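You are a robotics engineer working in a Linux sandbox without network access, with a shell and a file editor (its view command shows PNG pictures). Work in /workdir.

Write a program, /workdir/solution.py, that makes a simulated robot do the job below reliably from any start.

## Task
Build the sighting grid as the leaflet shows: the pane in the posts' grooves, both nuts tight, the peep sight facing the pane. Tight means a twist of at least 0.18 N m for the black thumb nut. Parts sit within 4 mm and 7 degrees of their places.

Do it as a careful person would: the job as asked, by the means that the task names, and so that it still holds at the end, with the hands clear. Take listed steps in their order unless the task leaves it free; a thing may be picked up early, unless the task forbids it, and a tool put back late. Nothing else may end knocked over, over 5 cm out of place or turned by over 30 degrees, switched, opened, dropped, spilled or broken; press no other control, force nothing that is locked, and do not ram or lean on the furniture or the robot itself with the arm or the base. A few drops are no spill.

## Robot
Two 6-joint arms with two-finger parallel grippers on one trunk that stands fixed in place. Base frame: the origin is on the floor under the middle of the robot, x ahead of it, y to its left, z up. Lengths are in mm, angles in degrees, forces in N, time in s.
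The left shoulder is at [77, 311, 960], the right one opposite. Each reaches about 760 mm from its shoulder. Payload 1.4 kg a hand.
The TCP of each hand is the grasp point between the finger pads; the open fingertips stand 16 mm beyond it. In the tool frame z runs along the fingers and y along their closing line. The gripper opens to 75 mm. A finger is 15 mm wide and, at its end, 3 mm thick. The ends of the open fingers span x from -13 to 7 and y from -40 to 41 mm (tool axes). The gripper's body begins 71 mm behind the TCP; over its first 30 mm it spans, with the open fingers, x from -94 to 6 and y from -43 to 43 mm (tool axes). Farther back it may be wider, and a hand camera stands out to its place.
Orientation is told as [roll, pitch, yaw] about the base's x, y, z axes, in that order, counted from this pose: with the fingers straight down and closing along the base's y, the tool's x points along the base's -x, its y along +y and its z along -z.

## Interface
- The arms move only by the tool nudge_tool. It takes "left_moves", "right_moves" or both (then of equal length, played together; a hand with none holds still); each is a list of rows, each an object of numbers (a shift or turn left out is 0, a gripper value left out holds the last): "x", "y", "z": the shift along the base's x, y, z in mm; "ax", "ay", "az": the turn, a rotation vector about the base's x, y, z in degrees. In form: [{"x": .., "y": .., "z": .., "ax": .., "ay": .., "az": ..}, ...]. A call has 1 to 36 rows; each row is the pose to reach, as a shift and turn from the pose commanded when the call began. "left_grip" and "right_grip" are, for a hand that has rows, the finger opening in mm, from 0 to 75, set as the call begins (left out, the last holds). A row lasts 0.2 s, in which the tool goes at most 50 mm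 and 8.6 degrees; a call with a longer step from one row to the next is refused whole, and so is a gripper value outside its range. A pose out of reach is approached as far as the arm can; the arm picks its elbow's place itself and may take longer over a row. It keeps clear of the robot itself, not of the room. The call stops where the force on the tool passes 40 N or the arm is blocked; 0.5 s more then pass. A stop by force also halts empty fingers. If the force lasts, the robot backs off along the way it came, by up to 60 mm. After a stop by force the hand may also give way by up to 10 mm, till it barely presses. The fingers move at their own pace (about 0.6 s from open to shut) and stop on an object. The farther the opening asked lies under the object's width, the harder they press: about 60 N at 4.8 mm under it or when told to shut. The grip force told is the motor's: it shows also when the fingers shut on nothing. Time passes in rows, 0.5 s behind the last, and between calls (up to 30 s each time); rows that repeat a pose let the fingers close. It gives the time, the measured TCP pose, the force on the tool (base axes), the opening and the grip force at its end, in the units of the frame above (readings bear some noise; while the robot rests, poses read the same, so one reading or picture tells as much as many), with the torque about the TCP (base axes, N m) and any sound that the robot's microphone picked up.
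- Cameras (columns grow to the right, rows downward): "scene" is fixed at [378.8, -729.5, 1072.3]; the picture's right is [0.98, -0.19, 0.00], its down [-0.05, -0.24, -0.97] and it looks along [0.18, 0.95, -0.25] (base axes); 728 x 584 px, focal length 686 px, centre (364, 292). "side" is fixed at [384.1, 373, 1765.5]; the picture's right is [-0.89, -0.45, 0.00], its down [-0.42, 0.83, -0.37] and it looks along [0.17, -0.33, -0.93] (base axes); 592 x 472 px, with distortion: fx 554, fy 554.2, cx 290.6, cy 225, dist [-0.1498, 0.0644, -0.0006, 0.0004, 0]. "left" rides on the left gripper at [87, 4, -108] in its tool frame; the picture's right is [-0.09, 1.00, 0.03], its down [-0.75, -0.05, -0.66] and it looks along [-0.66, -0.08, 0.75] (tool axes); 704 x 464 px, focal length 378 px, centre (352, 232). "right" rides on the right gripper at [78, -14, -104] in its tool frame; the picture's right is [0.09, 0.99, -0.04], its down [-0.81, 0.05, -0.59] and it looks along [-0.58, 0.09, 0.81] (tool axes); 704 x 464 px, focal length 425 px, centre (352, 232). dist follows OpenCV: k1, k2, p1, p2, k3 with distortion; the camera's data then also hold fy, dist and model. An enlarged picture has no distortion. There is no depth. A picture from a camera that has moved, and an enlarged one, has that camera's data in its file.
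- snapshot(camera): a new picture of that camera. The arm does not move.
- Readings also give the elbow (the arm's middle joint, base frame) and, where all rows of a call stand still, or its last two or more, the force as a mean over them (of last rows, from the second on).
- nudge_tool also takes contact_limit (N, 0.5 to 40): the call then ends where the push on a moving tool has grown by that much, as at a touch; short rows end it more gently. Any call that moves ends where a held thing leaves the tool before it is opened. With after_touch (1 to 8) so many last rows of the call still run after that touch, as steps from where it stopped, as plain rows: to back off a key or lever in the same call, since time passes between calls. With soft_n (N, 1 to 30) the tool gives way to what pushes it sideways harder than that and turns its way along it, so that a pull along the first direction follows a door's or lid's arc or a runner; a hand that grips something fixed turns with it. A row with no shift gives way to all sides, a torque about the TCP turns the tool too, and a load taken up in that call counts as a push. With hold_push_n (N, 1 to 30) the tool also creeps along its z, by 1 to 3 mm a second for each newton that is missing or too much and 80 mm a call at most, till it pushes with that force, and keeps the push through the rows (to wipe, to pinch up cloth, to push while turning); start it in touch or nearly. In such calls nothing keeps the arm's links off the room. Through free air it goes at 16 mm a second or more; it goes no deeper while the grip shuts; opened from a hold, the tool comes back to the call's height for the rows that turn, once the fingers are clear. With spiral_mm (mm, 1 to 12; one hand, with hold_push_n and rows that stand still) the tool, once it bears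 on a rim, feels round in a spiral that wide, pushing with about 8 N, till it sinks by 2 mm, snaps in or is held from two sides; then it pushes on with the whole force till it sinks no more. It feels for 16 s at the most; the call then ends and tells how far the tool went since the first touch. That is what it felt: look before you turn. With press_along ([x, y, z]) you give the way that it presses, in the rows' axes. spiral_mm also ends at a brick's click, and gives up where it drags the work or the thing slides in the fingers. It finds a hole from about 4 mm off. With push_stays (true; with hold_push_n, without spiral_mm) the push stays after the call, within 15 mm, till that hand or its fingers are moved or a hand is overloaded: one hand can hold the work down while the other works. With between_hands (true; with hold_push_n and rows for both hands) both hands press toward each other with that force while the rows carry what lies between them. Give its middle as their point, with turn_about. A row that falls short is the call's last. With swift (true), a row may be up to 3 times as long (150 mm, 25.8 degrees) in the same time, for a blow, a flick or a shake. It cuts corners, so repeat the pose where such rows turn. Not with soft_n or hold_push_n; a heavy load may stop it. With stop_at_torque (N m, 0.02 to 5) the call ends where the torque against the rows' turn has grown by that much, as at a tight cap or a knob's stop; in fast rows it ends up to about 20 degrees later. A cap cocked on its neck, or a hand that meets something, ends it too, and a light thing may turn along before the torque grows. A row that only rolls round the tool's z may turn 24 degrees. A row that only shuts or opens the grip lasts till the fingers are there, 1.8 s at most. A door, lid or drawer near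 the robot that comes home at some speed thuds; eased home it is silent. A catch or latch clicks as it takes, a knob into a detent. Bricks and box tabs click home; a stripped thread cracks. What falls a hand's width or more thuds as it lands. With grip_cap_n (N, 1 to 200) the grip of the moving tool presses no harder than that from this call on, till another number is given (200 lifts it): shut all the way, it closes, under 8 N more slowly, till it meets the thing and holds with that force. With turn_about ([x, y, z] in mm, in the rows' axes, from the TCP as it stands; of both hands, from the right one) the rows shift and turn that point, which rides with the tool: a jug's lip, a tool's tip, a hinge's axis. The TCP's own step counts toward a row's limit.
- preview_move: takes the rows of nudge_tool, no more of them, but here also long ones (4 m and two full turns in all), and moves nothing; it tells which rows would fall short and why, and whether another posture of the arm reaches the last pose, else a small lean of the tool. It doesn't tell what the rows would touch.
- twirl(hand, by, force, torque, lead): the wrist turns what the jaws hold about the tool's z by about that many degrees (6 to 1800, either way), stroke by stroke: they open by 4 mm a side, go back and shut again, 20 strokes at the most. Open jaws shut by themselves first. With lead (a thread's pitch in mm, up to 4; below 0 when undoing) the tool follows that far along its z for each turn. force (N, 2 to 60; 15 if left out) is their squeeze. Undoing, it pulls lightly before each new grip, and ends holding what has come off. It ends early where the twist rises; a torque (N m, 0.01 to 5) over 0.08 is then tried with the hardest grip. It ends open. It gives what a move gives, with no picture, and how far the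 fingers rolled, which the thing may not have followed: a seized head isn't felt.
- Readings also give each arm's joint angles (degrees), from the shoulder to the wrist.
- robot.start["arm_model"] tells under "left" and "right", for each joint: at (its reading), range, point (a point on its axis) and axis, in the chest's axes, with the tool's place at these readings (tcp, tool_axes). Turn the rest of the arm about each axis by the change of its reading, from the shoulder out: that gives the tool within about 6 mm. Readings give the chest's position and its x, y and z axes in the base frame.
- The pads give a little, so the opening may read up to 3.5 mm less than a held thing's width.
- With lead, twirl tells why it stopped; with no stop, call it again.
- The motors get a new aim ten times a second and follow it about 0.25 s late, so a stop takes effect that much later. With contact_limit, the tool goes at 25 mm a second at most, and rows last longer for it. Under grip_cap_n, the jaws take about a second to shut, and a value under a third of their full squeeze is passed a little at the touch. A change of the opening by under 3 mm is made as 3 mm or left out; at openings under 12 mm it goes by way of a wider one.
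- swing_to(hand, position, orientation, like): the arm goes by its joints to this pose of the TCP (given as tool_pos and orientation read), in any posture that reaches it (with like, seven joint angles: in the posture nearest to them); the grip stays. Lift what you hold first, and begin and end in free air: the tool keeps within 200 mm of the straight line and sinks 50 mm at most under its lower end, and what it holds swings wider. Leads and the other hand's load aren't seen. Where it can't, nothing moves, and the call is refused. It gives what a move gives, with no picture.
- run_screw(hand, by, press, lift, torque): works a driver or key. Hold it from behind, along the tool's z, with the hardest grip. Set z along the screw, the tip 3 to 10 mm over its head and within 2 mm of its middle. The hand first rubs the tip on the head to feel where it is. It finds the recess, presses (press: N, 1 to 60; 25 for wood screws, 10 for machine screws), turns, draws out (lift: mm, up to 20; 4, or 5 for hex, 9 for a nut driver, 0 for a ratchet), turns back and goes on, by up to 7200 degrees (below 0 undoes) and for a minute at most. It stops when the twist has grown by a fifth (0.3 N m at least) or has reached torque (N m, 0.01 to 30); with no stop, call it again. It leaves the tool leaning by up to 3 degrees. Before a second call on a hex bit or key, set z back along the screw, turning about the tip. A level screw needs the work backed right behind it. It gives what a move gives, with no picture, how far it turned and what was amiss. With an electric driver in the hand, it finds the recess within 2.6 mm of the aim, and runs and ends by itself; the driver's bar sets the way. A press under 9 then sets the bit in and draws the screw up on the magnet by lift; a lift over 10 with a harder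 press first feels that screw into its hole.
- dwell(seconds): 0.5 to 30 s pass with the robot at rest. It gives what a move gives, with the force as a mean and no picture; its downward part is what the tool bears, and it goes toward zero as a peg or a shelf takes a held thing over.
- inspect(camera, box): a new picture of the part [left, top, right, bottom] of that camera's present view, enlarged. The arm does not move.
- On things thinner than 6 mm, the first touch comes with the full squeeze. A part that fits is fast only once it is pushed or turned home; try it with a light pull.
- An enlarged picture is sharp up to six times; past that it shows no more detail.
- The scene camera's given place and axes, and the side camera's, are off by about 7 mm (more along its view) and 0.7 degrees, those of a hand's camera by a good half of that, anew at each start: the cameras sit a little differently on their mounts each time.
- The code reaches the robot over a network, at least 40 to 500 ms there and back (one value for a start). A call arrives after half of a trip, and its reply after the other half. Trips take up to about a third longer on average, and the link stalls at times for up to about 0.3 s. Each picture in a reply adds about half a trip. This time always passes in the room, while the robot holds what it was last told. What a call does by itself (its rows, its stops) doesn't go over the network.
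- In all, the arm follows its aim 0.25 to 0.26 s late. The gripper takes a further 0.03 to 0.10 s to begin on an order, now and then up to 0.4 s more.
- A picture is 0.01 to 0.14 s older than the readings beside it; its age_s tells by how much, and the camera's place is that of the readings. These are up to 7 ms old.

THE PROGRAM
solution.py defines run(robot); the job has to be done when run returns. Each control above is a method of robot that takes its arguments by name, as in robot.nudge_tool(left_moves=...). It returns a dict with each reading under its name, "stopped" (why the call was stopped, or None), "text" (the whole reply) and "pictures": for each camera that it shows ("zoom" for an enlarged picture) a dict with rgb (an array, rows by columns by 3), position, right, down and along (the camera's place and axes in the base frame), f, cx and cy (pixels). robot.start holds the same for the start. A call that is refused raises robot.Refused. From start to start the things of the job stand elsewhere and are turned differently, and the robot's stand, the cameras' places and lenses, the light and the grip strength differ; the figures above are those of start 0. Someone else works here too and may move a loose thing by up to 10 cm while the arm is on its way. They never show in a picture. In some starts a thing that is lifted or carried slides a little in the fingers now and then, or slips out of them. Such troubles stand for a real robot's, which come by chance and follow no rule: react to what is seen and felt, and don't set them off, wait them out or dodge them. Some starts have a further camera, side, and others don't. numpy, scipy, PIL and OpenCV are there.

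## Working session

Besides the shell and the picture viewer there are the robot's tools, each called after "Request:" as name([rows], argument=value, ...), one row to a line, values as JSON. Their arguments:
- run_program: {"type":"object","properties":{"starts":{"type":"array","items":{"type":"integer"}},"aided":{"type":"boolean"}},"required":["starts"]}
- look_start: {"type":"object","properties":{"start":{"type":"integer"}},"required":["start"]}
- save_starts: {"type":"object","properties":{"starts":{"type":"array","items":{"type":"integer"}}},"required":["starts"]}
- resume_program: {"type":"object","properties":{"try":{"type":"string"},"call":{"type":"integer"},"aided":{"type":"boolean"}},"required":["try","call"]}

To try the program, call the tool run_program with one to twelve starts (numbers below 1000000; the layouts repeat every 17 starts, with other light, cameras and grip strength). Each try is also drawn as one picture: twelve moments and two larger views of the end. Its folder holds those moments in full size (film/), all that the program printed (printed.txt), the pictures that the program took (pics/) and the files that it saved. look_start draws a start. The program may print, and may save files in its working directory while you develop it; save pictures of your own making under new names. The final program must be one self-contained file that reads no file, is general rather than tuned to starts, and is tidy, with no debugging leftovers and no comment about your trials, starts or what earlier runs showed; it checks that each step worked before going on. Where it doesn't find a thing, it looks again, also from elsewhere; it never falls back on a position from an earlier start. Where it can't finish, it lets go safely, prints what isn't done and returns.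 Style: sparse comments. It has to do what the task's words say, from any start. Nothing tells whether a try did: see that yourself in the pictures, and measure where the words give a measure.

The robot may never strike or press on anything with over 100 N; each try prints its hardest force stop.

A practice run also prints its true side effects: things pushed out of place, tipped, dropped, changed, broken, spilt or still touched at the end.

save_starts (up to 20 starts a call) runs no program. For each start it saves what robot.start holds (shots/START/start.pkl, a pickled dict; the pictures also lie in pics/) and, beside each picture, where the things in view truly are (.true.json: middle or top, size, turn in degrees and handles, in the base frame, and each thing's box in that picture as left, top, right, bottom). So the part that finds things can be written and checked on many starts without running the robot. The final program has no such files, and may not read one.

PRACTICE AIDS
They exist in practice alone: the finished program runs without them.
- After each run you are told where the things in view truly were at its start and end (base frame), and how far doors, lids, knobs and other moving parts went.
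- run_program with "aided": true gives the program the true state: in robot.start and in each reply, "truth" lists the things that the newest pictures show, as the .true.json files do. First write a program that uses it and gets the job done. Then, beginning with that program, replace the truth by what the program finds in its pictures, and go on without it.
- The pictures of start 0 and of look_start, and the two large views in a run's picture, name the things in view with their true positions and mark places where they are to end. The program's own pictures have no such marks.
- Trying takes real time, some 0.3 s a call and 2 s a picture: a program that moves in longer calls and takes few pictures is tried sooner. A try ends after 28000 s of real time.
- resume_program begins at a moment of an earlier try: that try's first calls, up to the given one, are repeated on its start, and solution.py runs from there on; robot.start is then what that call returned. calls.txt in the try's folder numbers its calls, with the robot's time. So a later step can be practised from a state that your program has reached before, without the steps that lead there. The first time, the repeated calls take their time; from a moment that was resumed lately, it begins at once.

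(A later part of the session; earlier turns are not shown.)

```bash
cd /workdir && cat src/80_work.py
```

```text
def gazes(eyes, point, rng):
    """Poses of a hand camera, rolled at random, that show a point beyond the fingertips."""
    along = unit(point - eyes)
    right = unit(np.cross(along, UP))
    R = np.stack([right, np.cross(along, right), along], -1)
    return pose(eyes, R @ rot(2, rng.uniform(0, 2 * np.pi, len(eyes))) @ rot(0, -16 * DEG))


class Worker:
    """Looks at things, takes them and sets them down."""

    def __init__(self, robot):
        self.world = World(robot)
        self.rng = self.world.rng

    def travel(self, arm, q, opening=None):
        if opening is not None and abs(opening - arm.grip) > 1:
            arm.jaws(opening)
        path = Space(self.world, arm).route(q, self.rng)
        if path is None:
            raise Setback(f"the {arm.side} arm finds no free way")
        arm.glide(path)

    def park(self, arm):
        q = np.array([-35 * arm.chain.sense[0], 6, 90, 84, 0, 0]) * DEG
        if norm(arm.q - q) > 5 * DEG:
            self.travel(arm, q)

    def watch(self, arm, point, busy):
        """Points the idle hand's camera at a point, clear of the other arm's postures in busy."""
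        world, count = self.world, 3000
        centres, radii = world.other(arm).body(busy, 50)
        taken = np.c_[centres.reshape(-1, 3), np.tile(radii, len(busy))]
        hiding = np.c_[centres[0] - 12 * UP, radii + 6]
        eyes = arm.chain.root + self.rng.uniform((60, -260, -60), (450, 260, 220), (count, 3))
        T = np.concatenate([[arm.camera.T], gazes(eyes, point, self.rng)])
        q, cost = strain(arm, T @ inv(arm.camera.local))
        local, along = at(inv(T), point), unit(point - T[:, :3, 3])
        cost += norm(local) / 200 + 0.3 * norm(q - arm.q) + 1.5 * np.abs(along[:, 1]) + 6 * (along[:, 2] + 0.55) ** 2
        cost[0] -= 1
        good = np.flatnonzero(np.isfinite(cost) & arm.view.holds(arm.view.project(local), 60) & (local[:, 1] < 0))
        space = Space(world, arm)
        sights = np.linspace(point - 45 * along[good], T[good, :3, 3], 50)
        cost[good] += 3 * (space.boxes.distance(sights).min(0) < 15)
        best = np.inf, None
        for i in good[np.argsort(cost[good])]:
            if cost[i] > best[0]:
                break
            centres, radii = arm.body(q[i], 75)
            apart = (cdist(centres, taken[:, :3]) - radii[:, None] - taken[:, 3]).min()
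            cost[i] += 4 * behind_balls(T[i, :3, 3], point[None], hiding)[0]
            cost[i] += 2 * behind_balls(world.cameras["scene"].place, point[None], np.c_[centres, radii + 45])[0]
            if cost[i] < best[0] and apart > 70 and space.clearance(q[i:i + 1], 75)[0] > 35:
                best = cost[i], i
        if best[1] is None:
            self.park(arm)
        elif best[1]:
            self.travel(arm, q[best[1]], 75)
        world.locate(arm.side)

    def pictures_of(self, arm, point, width):
        """What the hand's camera and the fixed ones show round a point."""
        world = self.world
        return [world.snapshot(arm.side), *filter(None, (world.zoom(camera, point, width) for camera in world.fixed))]

    def approach(self, arm, thing, G, opening):
        """Brings the tool to the pose G in a thing's frame, making sure that the thing is still there."""
        world = self.world
        self.travel(arm, arm.inverse(backed_off(thing.T @ G, 50))[0], opening)
        picture = world.locate(arm.side)
        world.fit([picture], *arm.fingers.values())
        self.see_at_hand(arm, picture, thing)
        arm.slide(backed_off(thing.T @ G, 22))
        arm.slide(backed_off(thing.T @ G, 1))
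        self.see_at_hand(arm, world.snapshot(arm.side), thing)
        goal = thing.T @ G
        arm.inch(goal, PINCH, axes_of(goal).T / spread((2, 1, 2), 2)[:, None], 6)
        trace("at grasp", axes_of(goal).T @ arm.error(goal, PINCH) / U6)

    def see_at_hand(self, arm, picture, thing):
        if self.world.fit([picture], thing) < 0.3:
            self.expect(self.pictures_of(arm, thing.middle, 50 + 2 * thing.shape.radius), thing)

    def expect(self, pictures, thing):
        """Fits a thing that may have been nudged since it was last seen."""
        if self.world.fit(pictures, thing) < 0.3:
            self.unsettle(thing, by=3)
            if self.world.fit(pictures, thing) < 0.3:
                raise Setback(f"the {thing.name} is not where it was")

    def pick(self, move):
        world, arm, thing = self.world, move.arm, move.thing
        self.approach(arm, thing, move.grip @ move.lean, HANDLING[thing.shape].opening)
        arm.jaws(0, HANDLING[thing.shape].force)
        trace("opening", arm.opening, arm.reply[arm.side + "_gripper_force"])
        if not -4 < arm.opening - move.width < 2.5:
            raise Setback(f"the fingers missed the {thing.name}")
        thing.attach(arm.tool)
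        arm.load, arm.lost = thing, False
        arm.slide(shifted(arm.T, lift_for(thing) * UP), 6)
        thing.loosen(spread((1.5, 2, 1.5), (6, 2.5, 4)), arm.T @ pose(PINCH))
        thing.confine(arm.tool, arm.T @ inv(move.grip), spread((9, 0.3, 9), (0.6, 9, 0.6)), arm.T @ pose(PINCH))
        pictures = self.pictures_of(arm, thing.middle - 15 * UP, 60 + 2 * thing.shape.radius)
        self.see_load(arm, pictures)
        trace("in hand", step_between(pose(PINCH), thing.local @ move.grip @ pose(PINCH)) / U6, arm.opening)
        for host in thing.seat.hosts if thing.seat else ():
            self.unsettle(host, by=5)
            world.fit(pictures, host)
        thing.seat = None

    def see_load(self, arm, pictures):
        """Finds how the fingers hold their load, which may have slid."""
        world, thing = self.world, arm.load
        before, best = world.belief.state(), (0.2, None)
        for slide, doubt in ((0.5, 0), (4, 0.08), (9, 0.08)):
            thing.loosen(spread((slide, 0.3, slide), (0.7, 1.5 * slide, 0.7)), arm.T @ pose(PINCH))
            world.fit(pictures, thing)
            score = world.agreement(pictures, thing) - doubt
            trace(" load", slide, round(score, 2))
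            if score > best[0]:
                best = score, world.belief.state()
            world.belief.restore(before)
            if score > 0.48:
                break
        if not best[1]:
            raise Setback(f"the {thing.name} isn't seen in the fingers")
        world.belief.restore(best[1])

    def goal(self, arm, seat, height):
        """The tool's pose that holds its load this high over a seat's mouth."""
        T, period = seat.above(height), seat.shape.period
        turn = yaw_of(inv(T) @ arm.load.T)
        return T @ upright(0, 0, 0, turn - wrap(turn, period) if period else turn) @ inv(arm.load.local)

    def see_seat(self, arm, seat):
        """Takes pictures of a seat's mouth with all cameras, and fits what the seat is in."""
        world, mouth = self.world, seat.above(5)
        ends = [at(mouth, (x, 0, 0)) for x in ((-seat.reach, seat.reach) if seat.reach > 30 else (0,))]
        pictures = self.pictures_of(arm, mouth[:3, 3], 70 + 1.6 * seat.reach)
        pictures += filter(None, (world.zoom(world.other(arm).side, end, 80) for end in ends))
        for host in seat.hosts:
            self.expect(pictures, host)
        return pictures

    def aim(self, arm, seat):
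        """Brings the load onto the arc along which the shoulder alone lowers it into the mouth."""
        thing, tip = arm.load, arm.load.local[:3, 3]
        rows = [np.eye(6)[3:] / (2 * DEG)]
        for x in (-seat.reach, seat.reach):
            end = at(thing.T, (x, 0, 0))
            way, skew = arm.joints.jacobian(end)[:3, 1], np.eye(3)
            skew[:2, 2] = -way[:2] / way[2]
            rows.append(skew @ lever(end - thing.place)[:3] / np.sqrt(2) / np.array([[seat.play], [seat.play], [2.2]]))
        weights, goal = np.vstack(rows), self.goal(arm, seat, 0)
        swing = arm.joints.jacobian(goal[:3, 3])[:, 1]
        goal = moved(goal, swing * 3.0 / swing[2])
        aimed = norm(weights @ arm.error(goal, tip)) < 1.25
        trace(" aim", norm(weights @ arm.error(goal, tip)), arm.error(goal, tip) / U6, "doubt", thing.doubt(seat.hosts[0], thing.place) / U6)
        if not aimed:
            arm.inch(goal, tip, weights)
        return aimed

    def lower(self, arm, seat):
        """Lets the shoulder sink until the load is in the mouth or rests on its rim."""
        for _ in range(4):
            height = seat.heights(arm.load).max()
            trace(" lower", seat.heights(arm.load), arm.error(self.goal(arm, seat, 0), arm.load.local[:3, 3]) / U6)
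            if height < -1.5:
                return
            arm.pulse(np.eye(6)[1] * (height + 2.5) / -arm.joints.jacobian(arm.load.place)[2, 1], free=False)

    def insert(self, arm, seat):
        thing = arm.load
        self.see_load(arm, self.see_seat(arm, seat))
        if seat.standoff:
            arm.slide(seat.short_of(self.goal(arm, seat, 10), arm), 6)
            arm.slide(self.goal(arm, seat, 10), 5)
        arm.slide(self.goal(arm, seat, 5), 6)
        for _ in range(5):
            for _ in range(4):
                self.see_load(arm, self.see_seat(arm, seat))
                if self.aim(arm, seat):
                    break
            self.lower(arm, seat)
            arm.slide(self.goal(arm, seat, -8), 3)
            trace(" entered", seat.heights(thing))
            self.unsettle(*seat.hosts)
            self.see_load(arm, self.see_seat(arm, seat))
            trace(" seen", seat.heights(thing), step_between(self.goal(arm, seat, 0) @ thing.local, thing.T) / U6)
            if seat.heights(thing).max() < -2.5:
                return
            arm.slide(self.goal(arm, seat, 5), 6)
            self.unsettle(*seat.hosts)
        raise Setback(f"the {thing.name} doesn't go {seat.name}")

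    def unsettle(self, *things, by=1):
        """Allows for what a touch may have done to things."""
        for thing in things:
            if thing.parent is self.world.table:
                thing.loosen(by * spread((1, 1, 0.05), (0, 0, 60 / thing.shape.radius)))
            else:
                thing.loosen(by * spread((0.3, 0.3, 0.1), (0.8, 0.8, 1.5)))
                self.unsettle(thing.parent, by=by)

    def push_home(self, arm, seat):
        """Lowers the load to the bottom of its seat, or as far as the hand has room."""
        space = Space(self.world, arm, [arm.load], True)
        for height in np.arange(-2, seat.slack, 3) - seat.depth:
            if space.clearance(arm.inverse(self.goal(arm, seat, height))[0][None], arm.opening)[0] > 0:
                break
        for _ in range(3):
            arm.slide(self.goal(arm, seat, height), 8)
            trace(" home", seat.heights(arm.load) + seat.depth, arm.error(self.goal(arm, seat, height), arm.load.local[:3, 3]) / U6)
            if seat.heights(arm.load).max() < height + 3.5:
                return

    def release(self, arm):
        thing, arm.load = arm.load, None
        thing.attach(self.world.table)
        arm.jaws(HANDLING[thing.shape].opening)
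        arm.slide(backed_off(arm.T, 50))

    def deliver(self, move):
        """Takes the load to its seat, lets go and checks that it is home."""
        world, arm, thing, seat = self.world, move.arm, move.thing, move.seat
        self.travel(arm, arm.inverse(seat.short_of(move.above(18), arm) @ inv(thing.local))[0])
        left = move.above(-seat.depth) @ inv(thing.local)
        if seat.depth:
            self.watch(world.other(arm), move.above(0)[:3, 3], [arm.q, *arm.inverse(np.array([backed_off(left, 50), left]))[0]])
        picture = world.locate(arm.side)
        try:
            if seat.depth:
                self.insert(arm, seat)
            else:
                self.see_load(arm, [picture])
        except Setback:
            arm.slide(shifted(arm.T, (15 - seat.heights(thing).min()) * UP), 6)
            arm.slide(seat.short_of(arm.T, arm), 6)
            raise
        self.push_home(arm, seat)
        thing.seat = seat if seat.hosts else None
        home = self.goal(arm, seat, -seat.depth) @ thing.local
        poses = [home, shifted(home, thing.place - home[:3, 3])]
        self.release(arm)
        thing.assume(seat.holder or world.table, home, np.zeros(6))
        self.unsettle(*seat.hosts)
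        deviation = spread(0.5, (0.6, 0.6, 2)) if seat.depth else spread((3, 3, 0), (0, 0, 4))
        if not world.choose(self.see_seat(arm, seat), thing, poses, deviation, 0.3, 0.5, seat.holder):
            raise Setback(f"the {thing.name} isn't seen {seat.name}")
        trace("RESULT", thing.name, step_between(home, thing.T) / U6, seat.heights(thing) + seat.depth)
        if seat.depth and seat.heights(thing).max() > 2.5 - seat.depth:
            thing.seat = seat.turned(0, "stuck " + seat.name)
            raise Setback(f"the {thing.name} is {thing.seat.name}")

    def carry(self, move):
        trace("=====", move.thing.name, move.seat.name, move.arm.side, round(move.cost, 1), "tilt", int(np.arctan2(*-(move.above(0) @ move.grip)[2, [0, 2]]) / DEG), "clock", max(a.reply["clock"] for a in self.world.arms))
        self.park(self.world.other(move.arm))
        if not move.arm.load:
            self.pick(move)
        self.deliver(move)
```

```bash
cd /workdir && cat src/10_geom.py src/30_vision.py src/40_belief.py
```

```text
"""Builds the sighting grid: posts, pane, top rail, thumb nuts, sight stem and peep sight.

Lengths are in mm and angles in radians. Poses are 4 x 4 matrices in the base frame.
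"""
import collections
import contextlib
import functools
import itertools

import cv2
import numpy as np
from scipy import ndimage
from scipy.linalg import block_diag
from scipy.spatial import ConvexHull
from scipy.spatial.distance import cdist
from scipy.spatial.transform import Rotation

DEG = np.pi / 180
UP = np.array([0.0, 0.0, 1.0])
FINGERS_DOWN = np.diag([-1.0, 1.0, -1.0])


def rot(axis, angle):
    """Rotation matrices about a coordinate axis, for one angle or an array of them."""
    angle = np.asarray(angle, float)
    i, j = (axis + 1) % 3, (axis + 2) % 3
    R = np.zeros(angle.shape + (3, 3))
    R[..., axis, axis] = 1
    R[..., i, i] = R[..., j, j] = np.cos(angle)
    R[..., j, i] = np.sin(angle)
    R[..., i, j] = -np.sin(angle)
    return R


def pose(p=(0, 0, 0), R=np.eye(3)):
    p, R = np.asarray(p, float), np.asarray(R, float)
    T = np.zeros(np.broadcast_shapes(p.shape[:-1], R.shape[:-2]) + (4, 4))
    T[..., :3, :3], T[..., :3, 3], T[..., 3, 3] = R, p, 1
    return T


def upright(x, y, z, yaw=0.0):
    return pose(np.stack(np.broadcast_arrays(x, y, z), -1), rot(2, yaw))


def inv(T):
    Rt = np.swapaxes(T[..., :3, :3], -1, -2)
    return pose(-(Rt @ T[..., :3, 3:])[..., 0], Rt)


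def apply(T, points):
    return points @ np.swapaxes(T[..., :3, :3], -1, -2) + T[..., None, :3, 3]


def at(T, point):
    return T[..., :3, :3] @ np.asarray(point, float) + T[..., :3, 3]


def exp_rot(v):
    return cv2.Rodrigues(np.asarray(v, float))[0]


def log_rot(R):
    return Rotation.from_matrix(R).as_rotvec()


def moved(T, step):
    """T shifted by step[:3] and turned about its own origin by step[3:], in the outer frame."""
    return pose(T[:3, 3] + step[:3], exp_rot(step[3:]) @ T[:3, :3])


def step_between(A, B):
    return np.r_[B[:3, 3] - A[:3, 3], log_rot(B[:3, :3] @ A[:3, :3].T)]


def lever(d):
    """Turns a step about one point into the same step about a point that lies d farther."""
    A = np.eye(6)
    A[:3, 3:] = [[0, d[2], -d[1]], [-d[2], 0, d[0]], [d[1], -d[0], 0]]
    return A


def axes_of(T):
    return np.kron(np.eye(2), T[:3, :3])


def spread(mm, degrees):
    return np.r_[np.ones(3) * mm, np.ones(3) * degrees * DEG]


def shifted(T, shift):
    return pose(T[..., :3, 3] + shift, T[..., :3, :3])


def yaw_of(T):
    return np.arctan2(T[..., 1, 0], T[..., 0, 0])


def tilt_of(T):
    return np.arccos(np.clip(T[..., 2, 2], -1, 1))


def wrap(angle, period=2 * np.pi):
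    return (angle + period / 2) % period - period / 2


def norm(v):
    return np.linalg.norm(v, axis=-1)


def unit(v):
    return v / np.maximum(norm(v), 1e-9)[..., None]
class Picture:
    """A picture without distortion, with the camera's pose as the robot tells it."""

    BINS = 8

    def __init__(self, camera, data, stances=()):
        self.camera, self.stances = camera, stances
        self.f, self.centre = data["f"], np.array([data["cx"], data["cy"]]) - 0.5
        self.rgb = np.ascontiguousarray(data["rgb"])
        self.bend = data.get("dist", (0, 0))[:2]
        if "dist" in data:
            given, wanted = (np.array([[self.f, 0, self.centre[0]], [0, fy, self.centre[1]], [0, 0, 1]])
                             for fy in (data["fy"], self.f))
            self.rgb = cv2.undistort(self.rgb, given, np.asarray(data["dist"], float), None, wanted)
        self.size = np.array(self.rgb.shape[1::-1])
        u, _, v = np.linalg.svd(np.c_[data["right"], data["down"], data["along"]])
        self.told = pose(data["position"], u @ v)

    def project(self, points):
        """Pixels of points that are given in the camera's frame."""
        return self.centre + self.f * points[..., :2] / np.maximum(points[..., 2:], 1.0)

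    def through_lens(self, point):
        """The pixel of a point in the picture as the camera takes it."""
        r2 = (point[:2] @ point[:2]) / point[2] ** 2
        return self.centre + (self.project(point) - self.centre) * (1 + self.bend[0] * r2 + self.bend[1] * r2 ** 2)

    def holds(self, pixels, margin=0):
        return ((pixels >= margin) & (pixels <= self.size - 1 - margin)).all(-1)

    def smooth(self):
        return cv2.GaussianBlur(np.float32(255 * (np.arange(256) / 255) ** 0.75)[self.rgb], (0, 0), 0.8)

    def rays(self, step):
        """Directions in the camera's frame for every step-th pixel."""
        pixels = np.stack(np.meshgrid(*(np.arange(0, n, step) for n in self.size)), -1) + (step - 1) / 2
        return np.dstack([(pixels - self.centre) / self.f, np.ones(pixels.shape[:2])])

    def edge_distance(self):
        """For each direction of an edge's normal, the distance to the nearest such edge in tenths of a pixel."""
        soft = cv2.GaussianBlur(self.smooth, (0, 0), 0.7)
        dx, dy = (cv2.Sobel(soft, cv2.CV_32F, i, 1 - i) for i in (1, 0))
        xx, yy, xy = (np.einsum("ijk,ijk->ij", a, b) for a, b in ((dx, dx), (dy, dy), (dx, dy)))
        angle, strength = np.arctan2(2 * xy, xx - yy) / 2, np.sqrt(xx + yy)
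        edges = cv2.Canny(np.int16(strength * np.cos(angle)), np.int16(strength * np.sin(angle)), 45, 70, L2gradient=True) > 0
        sector = np.where(edges, np.floor(angle / np.pi * self.BINS) % self.BINS, -1).astype(np.int8)
        blanks = (np.uint8((sector != k) & (sector != (k - 1) % self.BINS)) for k in range(self.BINS))
        return np.stack([cv2.convertScaleAbs(cv2.distanceTransform(blank, cv2.DIST_L2, 3), alpha=10) for blank in blanks])

    def edge_score(self, pixels, normals, reach):
        """Near 1 for pixels that lie on an edge of their direction, 0 beyond reach of one."""
        sector = np.round(np.arctan2(normals[..., 1], normals[..., 0]) / np.pi * self.BINS).astype(int) % self.BINS
        u, v = np.moveaxis(np.clip(pixels + 0.5, 0, self.size - 1).astype(int), -1, 0)
        return np.where(self.holds(pixels), np.maximum(1 - self.edge_distance[sector, v, u] / (10 * reach), 0), 0.2)


def behind_balls(eye, points, balls):
    rays, centres = np.float32(points - eye), np.float32(balls[:, :3] - eye)
    along = unit(rays) @ centres.T
    reach = np.clip(along, 0, norm(rays)[:, None])
    return (reach * (2 * along - reach) > np.float32((centres ** 2).sum(1) - balls[:, 3] ** 2)).any(1)


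def hidden(eye, points, solids, balls):
    """Whether any of the solids (shape, pose, margin) or balls lies between the eye and each point."""
    covered, rays = behind_balls(eye, points, balls), unit(points - eye)
    for shape, T, margin in solids:
        middle = at(T, shape.middle) - eye
        near = np.flatnonzero(~covered & (middle @ middle - (rays @ middle) ** 2 < (shape.radius + 2 * abs(margin)) ** 2))
        if len(near):
            local_eye, local = at(inv(T), eye), apply(inv(T), points[near])
            covered[near] = np.any([solid.blocks(local_eye, local, margin) for solid in shape.solids], 0)
    return covered


class Outline:
    """The edges of one part where a picture should show them."""

    def __init__(self, picture, eye, shape, T, solids, balls, gap=5.0):
        self.picture = picture
        e = shape.edges
        M = inv(eye) @ T
        points = apply(M, e[:, :3])
        to_eye = unit(inv(M)[:3, 3] - e[:, :3])
        face1, face2 = (to_eye * e[:, 6:9]).sum(1), (to_eye * e[:, 9:12]).sum(1)
        contour = face1 * face2 <= 0
        pixels = picture.project(points)
        length = norm(picture.project(points + 0.1 * e[:, 3:6] @ M[:3, :3].T) - pixels) * 10 * e[:, 16]
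        keep = contour | ((np.minimum(face1, face2) > 0.12) & (e[:, 15] == 0))
        keep &= (points[:, 2] > 20) & picture.holds(pixels, 4)
        gap = np.clip(length[keep].sum() / 60, 2.0, max(gap, length[keep].sum() / 400))
        keep &= np.arange(len(e)) * 0.618034 % 1 < length / gap
        index = np.flatnonzero(keep)
        index = index[~hidden(eye[:3, 3], apply(T, e[index, :3]), solids, balls)]
        self.points, self.tangents = e[index, :3], e[index, 3:6]
        self.dark = e[index, 12:15]
        self.place(eye, T)

    def __len__(self):
        return len(self.points)

    def place(self, eye, T):
        """Sets the pixels, their normals, and how they move with a step of the part."""
        lever = self.points @ T[:3, :3].T
        points = (lever + T[:3, 3] - eye[:3, 3]) @ eye[:3, :3]
        self.pixels = self.picture.project(points)
        depth = np.maximum(points[:, 2:], 1.0)
        slide = (eye[:3, :2].T - (points[:, :2] / depth)[:, :, None] * eye[:3, 2]) * (self.picture.f / depth)[:, :, None]
        self.scale = self.picture.f / depth[:, 0]
        self.flow = np.concatenate([slide, np.cross(lever[:, None], slide)], 2)
        along = unit(np.einsum("nij,nj->ni", slide, self.tangents @ T[:3, :3].T))
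        self.normals = np.c_[-along[:, 1], along[:, 0]]
        self.rows = np.einsum("ni,nij->nj", self.normals, self.flow)
        self.polarity = np.sign((self.rows[:, :3] * (self.dark @ T[:3, :3].T)).sum(1))

    def search(self, reach):
        """Finds the steps in colour along each normal."""
        self.offsets = np.arange(-reach - 2, reach + 3, dtype=float)
        across = self.pixels[:, None] + self.offsets[:, None] * self.normals[:, None]
        along = np.c_[self.normals[:, 1], -self.normals[:, 0]][:, None]
        profile = np.mean([cv2.remap(self.picture.smooth, np.float32(across + k * along), None, cv2.INTER_LINEAR,
                                     borderMode=cv2.BORDER_REPLICATE) for k in (-1.5, 0, 1.5)], 0)
        slope = (profile[:, 2:] - profile[:, :-2]) / 2
        size = norm(slope)
        before, here, after = size[:, :-2], size[:, 1:-1], size[:, 2:]
        peak = (here >= before) & (here > after) & (slope[:, 1:-1].sum(2) * self.polarity[:, None] <= 0)
        self.strength = peak * np.clip((here - 2) / 7, 0, 1) * np.sqrt(here / (here.max(1, keepdims=True) + 1e-6))
        self.offsets = self.offsets[2:-2] + peak * (before - after) / np.minimum(2 * (before + after - 2 * here), -1e-6)
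        self.origin = self.pixels

    def match(self, width):
        """For each point, the way to the likeliest step and how well that fits."""
        way = self.offsets - ((self.pixels - self.origin) * self.normals).sum(1)[:, None]
        weight = self.strength / (1 + (way / width) ** 2) ** 2
        best = np.arange(len(way)), weight.argmax(1)
        return way[best], weight[best]

    def evidence(self, width):
        """The normal equations for a step of the part, and the share found of its worst direction of edges."""
        way, weight = self.match(width * max(1.0, 0.3 * self.scale.mean()))
        found, sought = (self.normals.T @ (self.normals * w[:, None]) + 2 * w.mean() * np.eye(2)
                         for w in (weight, np.ones(len(self))))
        self.quality = np.linalg.eigvals(np.linalg.solve(sought, found)).real.min()
        weight = weight * min(0.5, 30 / len(self)) / (0.4 ** 2 + (0.15 * self.scale) ** 2)
        return self.rows.T @ (self.rows * weight[:, None]), self.rows.T @ (weight * way), self.quality


def best_shift(outlines, flows, rng):
    """The mix of the modes in flows (each one standard deviation) that lays the outlines best on edges."""
    across = np.vstack([np.einsum("ni,nij->nj", o.normals, flow) for o, flow in zip(outlines, flows)])
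    power, modes = np.linalg.eigh(across.T @ across / len(across))
    size, modes = np.sqrt(np.maximum(power[:-9:-1], 1e-9)), modes[:, :-9:-1]
    if size[0] < 0.8:
        return np.zeros(len(modes))
    telling = ((across @ modes) ** 2 / (size ** 2 + 0.5)).sum(1) + 0.2
    picks = np.split(rng.random(len(across)) < 170 * telling / telling.sum(), np.cumsum([len(o) for o in outlines])[:-1])
    flows = [np.float32(flow[pick] @ modes).reshape(-1, len(size)).T for flow, pick in zip(flows, picks)]
    reach = np.clip(size[0] / 1.8, 3, 14)
    tries = rng.normal(size=(int(np.clip(40 * np.prod(1 + 2 * size / reach), 300, 6000)), len(size))) * 1.3
    tries[0] = 0
    while True:
        score = np.hstack([o.picture.edge_score(np.float32(o.pixels[pick]) + (np.float32(tries) @ flow).reshape(len(tries), -1, 2),
                                                o.normals[pick], reach)
                           for o, flow, pick in zip(outlines, flows, picks)]).mean(1)
        best = tries[np.argsort(0.004 * (tries ** 2).sum(1) - score)[:16]]
        if reach <= 2.0:
            return modes @ best[0]
        tries = np.vstack([best, np.repeat(best, 30, 0) + rng.normal(size=(480, len(size))) * np.minimum(0.25 * reach / size, 0.6)])
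        reach *= 0.8
class Belief:
    """A Kalman filter for corrections to everything that is only roughly known."""

    def __init__(self):
        self.P, self.prior, self.members = np.zeros((0, 0)), np.zeros(0), []

    def enrol(self, member, deviation):
        self.members.append(member)
        self.P, self.prior = block_diag(self.P, np.diag(np.square(deviation))), np.r_[self.prior, deviation]
        return slice(len(self.P) - len(deviation), len(self.P))

    def correct(self, step):
        for member in self.members:
            member.correct(step[member.span])

    def unlearn(self, share):
        """Brings back a share of the doubt that there was at the outset."""
        self.P += np.diag((share * self.prior) ** 2)

    def state(self):
        return [member.local.copy() for member in self.members], self.P.copy()

    def restore(self, state):
        for member, local in zip(self.members, state[0]):
            member.local = local.copy()
        self.P = state[1].copy()

    def replace(self, span, slopes):
        """The members of span become this linear function of the state."""
        self.P[span] = slopes @ self.P
        self.P[:, span] = self.P @ slopes.T

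    def given(self, information):
        P = np.linalg.solve(np.eye(len(self.P)) + self.P @ information, self.P)
        return (P + P.T) / 2

    def measure(self, slopes, miss, deviation):
        """Learns that the linear function slopes of the state is miss."""
        J = slopes / deviation[:, None]
        self.P = self.given(J.T @ J)
        self.correct(self.P @ J.T @ (miss / deviation))

    def root(self):
        values, vectors = np.linalg.eigh(self.P)
        return vectors * np.sqrt(np.maximum(values, 0))


class Frame:
    """An uncertain pose within a parent frame. Its corrections go along its own axes."""

    def __init__(self, belief, parent, local, deviation):
        self.belief, self.parent, self.local = belief, parent, local
        self.span = belief.enrol(self, deviation)

    @property
    def T(self):
        return self.parent.T @ self.local if self.parent else self.local

    @property
    def place(self):
        return self.T[:3, 3]

    def correct(self, step):
        self.local = self.local @ pose(step[:3], exp_rot(step[3:]))

    def slopes(self, point):
        """How the state moves the frame, as a step about a point."""
        T = self.T
        J = self.parent.slopes(point) if self.parent else np.zeros((6, len(self.belief.P)))
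        J[:, self.span] += lever(point - T[:3, 3]) @ axes_of(T)
        return J

    def slopes_from(self, other):
        return self.slopes(self.place) - other.slopes(self.place)

    def doubt(self, other, point):
        """Standard deviations of the pose as seen from another frame, about a point."""
        J = self.slopes(point) - other.slopes(point)
        return np.sqrt(np.abs(((J @ self.belief.P) * J).sum(1)))

    def confine(self, other, T, deviation, about=None):
        """Learns that it lies near a pose that goes with another frame, along the axes of about."""
        about = T if about is None else about
        M = axes_of(about).T @ lever(about[:3, 3] - self.place)
        self.belief.measure(M @ self.slopes_from(other), M @ step_between(self.T, T), deviation)

    def attach(self, parent):
        T = self.T
        self.belief.replace(self.span, axes_of(T).T @ self.slopes_from(parent))
        self.parent, self.local = parent, inv(parent.T) @ T

    def relabel(self, turn):
        """Turns the frame about its origin by a known amount."""
        self.belief.replace(self.span, axes_of(turn).T @ np.eye(len(self.belief.P))[self.span])
        self.local = self.local @ turn

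    def loosen(self, deviation, about=None):
        """Allows for an unseen move, along the axes of the pose about and about its origin."""
        T = self.T
        about = T if about is None else about
        M = axes_of(T).T @ lever(T[:3, 3] - about[:3, 3]) @ axes_of(about) * deviation
        self.belief.P[self.span, self.span] += M @ M.T

    def assume(self, parent, T, deviation, about=None):
        """Forgets what was known and starts from a guess."""
        self.belief.replace(self.span, np.zeros((6, len(self.belief.P))))
        self.parent, self.local = parent, inv(parent.T) @ T
        self.loosen(deviation, about)


class Thing(Frame):
    def __init__(self, name, shape, parent, local=np.eye(4), deviation=np.zeros(6)):
        super().__init__(parent.belief, parent, local, deviation)
        self.name, self.shape, self.seat = name, shape, None

    @property
    def middle(self):
        return at(self.T, self.shape.middle)

    def rests_on(self, other):
        return self.parent is other or isinstance(self.parent, Thing) and self.parent.rests_on(other)


class Joints:
    """The true angles of an arm's joints: the readings plus offset, gain, sag, play and a rest that wanders."""

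    MASSES = [(1, 1.5, (0, 0, 132)), (2, 1.0, (0, 0, 125)), (3, 0.47, (-50, 0, 60)), (4, 0.37, (0, 0, 0)),
              (5, 0.7, (0, 0, 80))]
    USUAL = np.array([0, 30, 85, 40, 0, 0]) * DEG
    PLAY_LAG = np.array([0.15, 1.0, 0.7, 0.7, 0.5, 0.6]) * DEG
    WANDER = np.array([0.06, 0.08, 0.08, 0.15, 0.15, 0.15]) * DEG

    def __init__(self, belief, chain):
        self.belief, self.chain = belief, chain
        self.shoulder = Frame(belief, None, pose(chain.root), spread((8, 8, 3), 0.4))
        self.local = DEG * np.array([[0] * 6, [0] * 6, [0, 0.1, 0.05, 0.4, 0.1, 0],
                                     [-0.19, -0.07, -0.03, -0.04, -0.11, -0.09], [0] * 6])
        deviation = DEG * np.array([[1, 1, 1, 2.2, 1.3, 1.3], [0.4] * 6, [0, 0.06, 0.08, 0.25, 0.25, 0],
                                    [0.03] * 6, self.WANDER / DEG])
        self.span = belief.enrol(self, deviation.ravel())
        self.read = self.seen_at = self.USUAL
        self.present = self.causes(self.read, np.zeros(6))

    def weight(self, q):
        """Roughly the torque of gravity on each joint, in N m."""
        F = self.chain.frames(q)
        axes, torque = F[range(6), :3, [2, 1, 1, 1, 0, 2]], np.zeros(6)
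        for link, mass, centre in self.MASSES:
            arm = at(F[link], centre) - F[:link + 1, :3, 3]
            torque[:link + 1] += 0.00981 * mass * (arm[:, 0] * axes[:link + 1, 1] - arm[:, 1] * axes[:link + 1, 0])
        return torque

    def causes(self, q, lag):
        return np.array([np.ones(6), q - self.USUAL, self.weight(q), np.tanh(lag / self.PLAY_LAG), np.ones(6)])

    def to_reading(self, q):
        return q - (self.local * self.causes(q - self.local[0], np.zeros(6))).sum(0)

    @property
    def q(self):
        return self.read + (self.local * self.present).sum(0)

    @property
    def mount(self):
        return self.shoulder.T @ pose(-self.chain.root)

    @property
    def T(self):
        return self.mount @ self.chain.forward(self.q)

    def jacobian(self, point):
        return lever(point - self.T[:3, 3]) @ axes_of(self.mount) @ self.chain.jacobian(self.q)

    def slopes(self, point):
        J = self.shoulder.slopes(point)
        J[:, self.span] += np.tile(self.jacobian(point), len(self.local)) * self.present.ravel()
        return J

    def correct(self, step):
        self.local = self.local + step.reshape(self.local.shape)

    def wander(self):
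        """Lets the unexplained rest fade by how far the arm has gone since it was last seen."""
        way, self.seen_at = norm(self.read - self.seen_at), self.read
        if way > 0:
            keep, rest = 0.92 * np.exp(-way / 0.6), slice(self.span.stop - 6, self.span.stop)
            self.local[-1] *= keep
            self.belief.replace(rest, keep * np.eye(len(self.belief.P))[rest])
            self.belief.P[rest, rest] += np.diag((1 - keep ** 2) * self.WANDER ** 2)
```

```bash
cd /workdir && cat src/50_arm.py src/60_world.py
```

```text
class Setback(Exception):
    """A step that did not work."""


class Stopped(Setback):
    """A move that the robot ended early."""


def balls(a, b, count, radius):
    return np.c_[np.linspace(a, b, count), np.full(count, radius)]


class Arm:
    """Moves one soft arm along paths of true joint angles, against the friction of its joints."""

    STIFFNESS = np.array([80.0, 80.0, 80.0, 10.0, 10.0, 10.0])
    PULSE_GAIN = np.array([1.1, 1.2, 0.9, 0.6, 0.7, 0.75])
    PRELOAD = np.array([0.36, 0, 0, 0, 0, 0]) * DEG
    SUBSETS = np.array(list(itertools.product((0.0, 1.0), repeat=6))[1:])
    LINKS = {1: balls((0, 0, 0), (0, 0, 264), 7, 52),
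             2: balls((-25, 0, 40), (0, 0, 252), 7, 52),
             3: np.vstack([balls((-30, 0, 15), (-68, 0, 74), 3, 44), [0, 0, 74, 40]])}

    def __init__(self, robot, side, belief):
        self.robot, self.side = robot, side
        self.chain = Chain(robot.start, side)
        self.joints = Joints(belief, self.chain)
        self.tool = Thing("palm", PALM, self.joints, deviation=spread(1.5, 0.5))
        told = self.told_pose(robot.start)
        self.view = Picture(side, robot.start["pictures"][side])
        self.camera = Frame(belief, self.tool, inv(told) @ self.view.told, spread((2.3, 2.3, 4.8), 0.27))
        self.fingers = {s: Thing("finger", shape, self.tool) for s, shape in FINGERS.items()}
        self.command = self.chain.inverse(told)[0]
        self.bias, self.drag = np.zeros(6), np.zeros(6)
        self.load, self.lost, self.grip, self.adrift = None, False, 75.0, False
        self.read(robot.start)

    def told_pose(self, reply):
        turn = Rotation.from_euler("xyz", reply[self.side + "_orientation"], degrees=True)
        return pose(reply[self.side + "_tool_pos"], turn.as_matrix() @ FINGERS_DOWN)

    def read(self, reply):
        q = self.chain.from_readings(reply[self.side + "_joint angles"])
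        noise = spread(0.105, 0.058)
        J = self.chain.jacobian(q) / noise[:, None]
        error = step_between(self.chain.forward(q), self.told_pose(reply)) / noise
        q = q + np.linalg.solve(J.T @ J + np.eye(6) / noise[3] ** 2, J.T @ error)
        self.reply = reply
        self.stance = q, self.joints.causes(q, self.command - q), reply[self.side + "_opening"]

    @property
    def stance(self):
        return self.joints.read, self.joints.present, self.opening

    @stance.setter
    def stance(self, stance):
        self.joints.read, self.joints.present, self.opening = stance
        for side, finger in self.fingers.items():
            finger.local = pose((0, side * self.opening / 2, 0))

    @property
    def q(self):
        return self.joints.q

    @property
    def T(self):
        return self.tool.T

    def forward(self, q):
        return self.joints.mount @ self.chain.forward(q) @ self.tool.local

    def inverse(self, T):
        return self.chain.inverse(inv(self.joints.mount) @ T @ inv(self.tool.local))

    def hand(self, opening):
        """Balls (x, y, z, radius) that fill the hand, in the tool's frame."""
        camera, half = self.camera.local[:3, 3], opening / 2
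        finger = np.vstack([balls((5.5, 1.5, 14.5), (-3.5, 1.5, 14.5), 3, 1.5),
                            balls((5, 2.3, 8), (4.5, 3, -8), 4, 2.3),
                            balls((-8, 2, 9), (-42, 2, -38), 8, 2.0),
                            balls((1, 6, -20), (0, 17, -50), 4, 6.0),
                            balls((-50, 7, -50), (-88, 7, -60), 4, 7.0)]) + [0, half, 0, 0]
        width = max(28, half + 12)
        return np.vstack([finger, finger * [1, -1, 1, 1],
                          *(balls((x, -width, -75), (x, width, -75), 5, 19) for x in (-84, -57, -30, -4)),
                          balls((-44, 0, -100), (-44, 0, -170), 4, 35), [-82, 0, -102, 20],
                          balls((0, 0, -125), camera - (10, 0, 15), 6, 9), np.r_[camera - (-3, 0, 4), 17]])

    def body(self, q, opening):
        """Centres and radii of the balls of the links and then of the hand."""
        F = self.joints.mount @ self.chain.frames(q)
        parts = [(F[..., link, :, :], b) for link, b in self.LINKS.items()]
        parts.append((F[..., 6, :, :] @ self.tool.local, self.hand(opening)))
        return np.concatenate([apply(T, b[:, :3]) for T, b in parts], -2), np.concatenate([b[:, 3] for _, b in parts])

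    def rows_needed(self, path, mm, degrees):
        F = self.chain.forward(path)
        turn = norm(log_rot(F[1:, :3, :3] @ np.swapaxes(F[:-1, :3, :3], 1, 2)))
        return np.maximum.reduce([norm(np.diff(F[:, :3, 3], axis=0)) / mm, turn / (degrees * DEG),
                                  np.abs(np.diff(path, axis=0)).max(1) / (1.5 * degrees * DEG)])

    def play(self, commands, **options):
        """Sends commands for the motors, one to a row."""
        path = np.clip(np.vstack([self.command, commands]), self.chain.low + DEG, self.chain.high - DEG)
        path[0] = self.command
        counts = np.maximum(np.ceil(self.rows_needed(path, 47, 24 if "swift" in options else 8.4)), 1).astype(int)
        path = np.vstack([np.linspace(a, b, n + 1)[1:] for a, b, n in zip(path, path[1:], counts)])
        for first in range(0, len(path), 36):
            part, origin = path[first:first + 36], self.chain.forward(self.command)
            rows = [dict(zip(("x", "y", "z", "ax", "ay", "az"), (step_between(origin, T) / spread(1, 1)).tolist()))
                    for T in self.chain.forward(part)]
            try:
                reply = self.robot.nudge_tool(**{self.side + "_moves": rows}, **options)
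            except self.robot.Refused as refusal:
                raise Setback(f"a move of the {self.side} arm was refused ({refusal})") from refusal
            self.command = part[-1]
            self.read(reply)
            if reply["stopped"] or "out of reach" in reply["text"] or self.adrift:
                trace("ANCHOR", reply["stopped"], [line for line in reply["text"].split("\n") if "reach" in line])
                self.anchor()
            if reply["stopped"]:
                self.lost = self.lost or "left the tool" in reply["stopped"]
                raise Stopped(f"the {self.side} arm was {reply['stopped']}")

    def anchor(self):
        """Commands the present pose outright, so that the command is known again."""
        reply = self.reply
        self.command, self.adrift = self.chain.inverse(self.told_pose(reply))[0], False
        try:
            reply = self.robot.swing_to(hand=self.side, position=reply[self.side + "_tool_pos"],
                                        orientation=reply[self.side + "_orientation"],
                                        like=reply[self.side + "_joint angles"])
        except self.robot.Refused:
            self.adrift = True
        self.read(reply)

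    def band(self, q):
        """The middle and half the width of the band of commands that leave the joints at rest at q."""
        weight = self.joints.weight(q)
        middle = self.joints.to_reading(q) - DEG * weight * [0, 0.032, 0.02, 0.11, 0, 0]
        return middle, DEG * ([0.56, 0.25, 0.55, 0.82, 0.72, 0.7] + np.abs(weight) * [0, 0.135, 0.075, 0, 0, 0]) + self.drag

    def glide(self, path, speed=28.0, turn=6.5, wait=0, settle=2, press=(0, 0, 0), relax=True, **options):
        """Follows a path at speed mm and turn degrees a row, leading each joint by what it would trail."""
        path = np.vstack([self.q, path])
        path = np.vstack([np.linspace(a, b, 2 + int(norm(b - a) / 0.1))[:-1] for a, b in zip(path, path[1:])] + [path[-1]])
        way = np.r_[0, np.cumsum(self.rows_needed(path, speed, min(turn, speed / 2.5)) + 1e-9)]
        count = int(way[-1] + 2.5)
        pace = np.minimum(np.minimum(2 * np.arange(count) + 2, count - np.arange(count)), 4)
        marks = np.r_[0, np.cumsum(pace)] * way[-1] / pace.sum()
        path = np.stack([np.interp(marks, way, column) for column in path.T], 1)
        commands, lead = [self.command + self.pressing(self.q, press)] * wait, np.zeros(6)
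        for q, step in zip(path[1:], np.diff(path, axis=0)):
            middle, half = self.band(q)
            lead = np.clip(lead + step / (0.1 * DEG), -1, 1)
            steady = middle + lead * half + self.pressing(q, press)
            commands.append(steady + step * [0.1, 0.1, 0.1, 0.5, 0.5, 0.5])
        self.play(commands + [steady] * settle + [middle + self.PRELOAD] * relax, **options)
        self.bias *= 0.3

    def relax(self):
        self.play([self.band(self.q)[0] + self.PRELOAD])

    def twist(self, point):
        """The torque that the motors tell about the upright through a point, in N m."""
        torque, force = (np.array(self.reply[self.side + reading]) for reading in ("_ft_torque", "_ft_force"))
        return (torque + np.cross(self.T[:3, 3] - point, force) / 1000)[2]

    def line(self, A, B):
        """Joint angles along the straight way between two tool poses."""
        step = step_between(A, B)
        count = 2 + int(norm(step / spread(8, 4)))
        return self.inverse(np.array([moved(A, step * s) for s in np.linspace(0, 1, count)]))

    def slide(self, T, speed=12.0, **options):
        path, room = self.line(self.T, T)
        if room[-1] < -8 * DEG:
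            raise Setback(f"the {self.side} arm doesn't reach far enough")
        self.glide(path[1:], speed, **options)

    def pulse(self, step, free=True):
        """Knocks the joints on by a small step, and learns from how far they went if nothing touches."""
        before, way = self.q, np.sign(step)
        middle, half = self.band(before)
        peak = middle + self.bias + way * half + step / self.PULSE_GAIN
        rest = middle + self.PRELOAD + 0.6 * step
        self.play([np.where(way, self.command + (peak - self.command) / 0.6, rest), rest])
        gone = (self.q - before) * way
        miss = np.abs(way) * ((np.abs(step) - gone) / self.PULSE_GAIN + 0.08 * DEG * (gone < 0.05 * DEG))
        miss = np.clip(miss, -0.5 * DEG, (0.4 if free else 0.15) * DEG)
        self.bias = 0.88 * self.bias + 0.35 * way * miss
        self.drag = np.clip(self.drag + 0.1 * free * miss, -0.3 * DEG, 0.6 * DEG)

    def error(self, goal, tip):
        """The step that the tool lacks to a goal, about a point of the tool."""
        return step_between(self.T @ pose(tip), goal @ pose(tip))

    def best_step(self, goal, tip, weights):
        """The step, of as few joints as will do, that is likely to leave the least error."""
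        error = weights @ self.error(goal, tip)
        J = weights @ self.joints.jacobian(at(self.T, tip))
        effect = (J ** 2).sum(0)
        used = J * self.SUBSETS[:, None]
        steps = np.linalg.solve(np.swapaxes(used, 1, 2) @ used + np.diag(0.001 * effect), (error @ used)[..., None])[..., 0]
        scatter = (0.03 * steps) ** 2 + self.SUBSETS * (DEG * np.array([0.03, 0.04, 0.05, 0.02, 0.02, 0.02])) ** 2
        return steps[np.argmin(((steps @ J.T - error) ** 2).sum(1) + scatter @ effect)]

    def inch(self, goal, tip=(0, 0, 0), weights=np.diag(1 / spread(1.3, 1.8)), pulses=12, free=True):
        """Pulses until the weighted error at the tip is under 1."""
        for _ in range(pulses):
            if norm(weights @ self.error(goal, tip)) < 1:
                return True
            step = self.best_step(goal, tip, weights)
            if np.abs(step).max() > 0.8 * DEG:
                self.glide([self.q + step], 12)
            else:
                self.pulse(0.85 * step, free)
        return norm(weights @ self.error(goal, tip)) < 1

    def gripping(self, opening, force=200):
        """The options that set the fingers as a move begins."""
        self.grip = float(opening)
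        return {"grip_cap_n": force, self.side + "_grip": self.grip}

    def jaws(self, opening, force=200):
        self.play([self.command] * 2, **self.gripping(opening, force))

    def pressing(self, q, force):
        """What to add to the commands for the fingertips to press with a force in N."""
        tips = self.chain.forward(q)[:3, 2] * 8
        return force @ (lever(tips) @ self.chain.jacobian(q))[:3] / 1000 / self.STIFFNESS
class World:
    """What the robot knows of its cameras, its arms and the things on the table."""

    def __init__(self, robot):
        self.robot, self.rng, self.belief = robot, np.random.default_rng(0), Belief()
        self.table = Frame(self.belief, None, pose((0, 0, 740)), spread((10, 10, 15), (0, 0, 1)))
        self.arms = [Arm(robot, side, self.belief) for side in ("left", "right")]
        self.views = {name: Picture(name, robot.start["pictures"][name])
                      for name in ("scene", "side") if name in robot.start["pictures"]}
        self.fixed = list(self.views)
        self.cameras = {name: Frame(self.belief, None, view.told, spread((4.2, 4.2, 8.5), 0.48))
                        for name, view in self.views.items()}
        for arm in self.arms:
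            self.views[arm.side], self.cameras[arm.side] = arm.view, arm.camera
        self.things = []
        self.clutter = None

    def other(self, arm):
        return self.arms[arm is self.arms[0]]

    def put(self, thing, T, deviation, parent=None):
        """Takes a thing to be near a pose."""
        thing.assume(parent or self.table, T, deviation, pose(at(T, thing.shape.middle * (1, 1, 0))))
        if thing not in self.things:
            self.things.append(thing)

    def forget(self, *things):
        self.things = [thing for thing in self.things if thing not in things]

    @property
    def resting(self):
        return [thing for thing in self.things if all(thing is not arm.load for arm in self.arms)]

    @property
    def stances(self):
        return [arm.stance for arm in self.arms]

    @contextlib.contextmanager
    def recalled(self, picture):
        """The frame of a picture's camera, with the arms as they stood for it."""
        now = self.stances
        for arm, stance in zip(self.arms, picture.stances):
            arm.stance = stance
        try:
            yield self.cameras[picture.camera]
        finally:
            for arm, stance in zip(self.arms, now):
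                arm.stance = stance

    def eye(self, picture):
        with self.recalled(picture) as camera:
            return camera.T

    def snapshot(self, camera):
        return Picture(camera, self.robot.snapshot(camera=camera)["pictures"][camera], self.stances)

    def zoom(self, camera, point, width):
        """An enlarged picture of about width mm round a point, or None where that is out of view."""
        view, local = self.views[camera], at(inv(self.cameras[camera].T), point)
        if local[2] < 30 or not view.holds(view.project(local), -0.2 * width * view.f / local[2]):
            return None
        size = view.size * max(width * view.f / local[2] / view.size[1], 1 / 6)
        if size[0] > 0.85 * view.size[0]:
            return self.snapshot(camera)
        corner = np.clip(view.through_lens(local) - size / 2, 0, view.size - size)
        box = [int(v) for v in (*corner, *(corner + size))]
        return Picture(camera, self.robot.inspect(camera=camera, box=box)["pictures"]["zoom"], self.stances)

    def locate(self, camera):
        """Takes a wide picture and finds the camera's pose from the things in it."""
        picture = self.snapshot(camera)
        self.fit([picture], *self.resting)
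        return picture

    def blockers(self, camera):
        """The solids and the balls of the robot that may hide something from a camera."""
        solids, round_ones = [(TRUNK, np.eye(4), -4.0)], []
        for arm in self.arms:
            T = arm.T
            solids += [(PALM, T, 2.0)] + [(f.shape, T @ f.local, 0.8) for f in arm.fingers.values()]
            centres, radii = arm.body(arm.q, arm.opening)
            round_ones.append(np.c_[centres, radii][radii > (30 if arm.side == camera else 8)])
        return solids, np.vstack(round_ones)

    def outlines(self, pictures, things):
        found = []
        for picture in pictures:
            with self.recalled(picture) as camera:
                solids, round_ones = self.blockers(picture.camera)
                solids += [(thing.shape, thing.T, -0.15) for thing in self.things]
                for thing in things:
                    in_front = (solids, round_ones) if thing in self.things else ([], round_ones[:0])
                    outline = Outline(picture, camera.T, thing.shape, thing.T, *in_front)
                    outline.thing, outline.slopes = thing, thing.slopes_from(camera)
                    found.append(outline)
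        return [outline for outline in found if len(outline) >= 10]

    def fit(self, pictures, *things, least=0.25):
        """Lays things on their edges in pictures and learns from that. Tells how well they fit, or 0."""
        for arm in self.arms:
            arm.joints.wander()
        outlines = self.outlines(pictures, things)
        if not outlines:
            return 0.0
        before, root = self.belief.state(), self.belief.root()
        total = root @ best_shift(outlines, [o.flow @ (o.slopes @ root) for o in outlines], self.rng)
        self.belief.correct(total)
        outlines = self.outlines(pictures, things)
        for o in outlines:
            o.search(7)
        for width in (3.0, 2.0, 1.5, 1.2, 1.0, 1.0):
            information, pull, fits = np.zeros_like(root), np.zeros(len(root)), []
            eyes = {picture: self.eye(picture) for picture in pictures}
            for o in outlines:
                o.place(eyes[o.picture], o.thing.T)
                H, g, quality = o.evidence(width)
                if quality > least or width > 1.2:
                    information, pull = information + o.slopes.T @ H @ o.slopes, pull + o.slopes.T @ g
                    fits.append(quality)
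            P = self.belief.given(information)
            step = P @ (pull + information @ total) - total
            self.belief.correct(step)
            total += step
        if not fits:
            self.belief.restore(before)
            return 0.0
        self.belief.P = P
        return max(fits)

    def agreement(self, pictures, thing):
        """The share of a thing's edges that the pictures show where they are believed to be."""
        outlines = self.outlines(pictures, [thing])
        for o in outlines:
            o.search(5)
        return sum(len(o) * o.evidence(1.2)[2] for o in outlines) / (sum(len(o) for o in outlines) + 15)

    def darkness(self, pictures, shape, T):
        """How clearly the pictures show the marks of a part with this pose."""
        total = 0.0
        for picture in pictures:
            M = inv(self.eye(picture)) @ T
            for point, normal, aside in shape.marks:
                points = apply(M, point + np.outer((-1, 1, -0.15, 0, 0.15), aside))
                pixels = picture.project(points).round().astype(int)
                if unit(points[3]) @ M[:3, :3] @ normal < -0.2 and picture.holds(pixels).all():
                    light = np.log(picture.smooth[pixels[:, 1], pixels[:, 0]].mean(1) + 10)
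                    total += np.clip(light[:2].min() - light[2:].min() - 0.06, -0.06, 0.4)
        return total

    def turn_right(self, pictures, thing, ways):
        """Of so many turns that give the same outline, takes the one that its marks show."""
        turns = upright(0, 0, 0, np.arange(ways) * 2 * np.pi / ways)
        scores = [self.darkness(pictures, thing.shape, thing.T @ turn) for turn in turns]
        trace("marks", thing.name, np.array(scores))
        thing.relabel(turns[np.argmax(scores)])
        return max(scores)

    def choose(self, pictures, thing, poses, deviation, least, enough=1, parent=None):
        """Tries a thing at each pose and leaves it at the best, or forgets it if none agrees well enough."""
        before, best = self.belief.state(), (least, None)
        for T in poses:
            self.put(thing, T, deviation, parent)
            self.fit(pictures, thing)
            score = self.agreement(pictures, thing)
            trace("guess", thing.name, thing.middle.round(), int(tilt_of(T) / DEG), int(yaw_of(thing.T) / DEG), round(score, 2))
            if score > best[0]:
                best = score, self.belief.state()
            self.belief.restore(before)
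            if score > enough:
                break
        if best[1]:
            self.belief.restore(best[1])
        else:
            self.forget(thing)
        return thing in self.things
```

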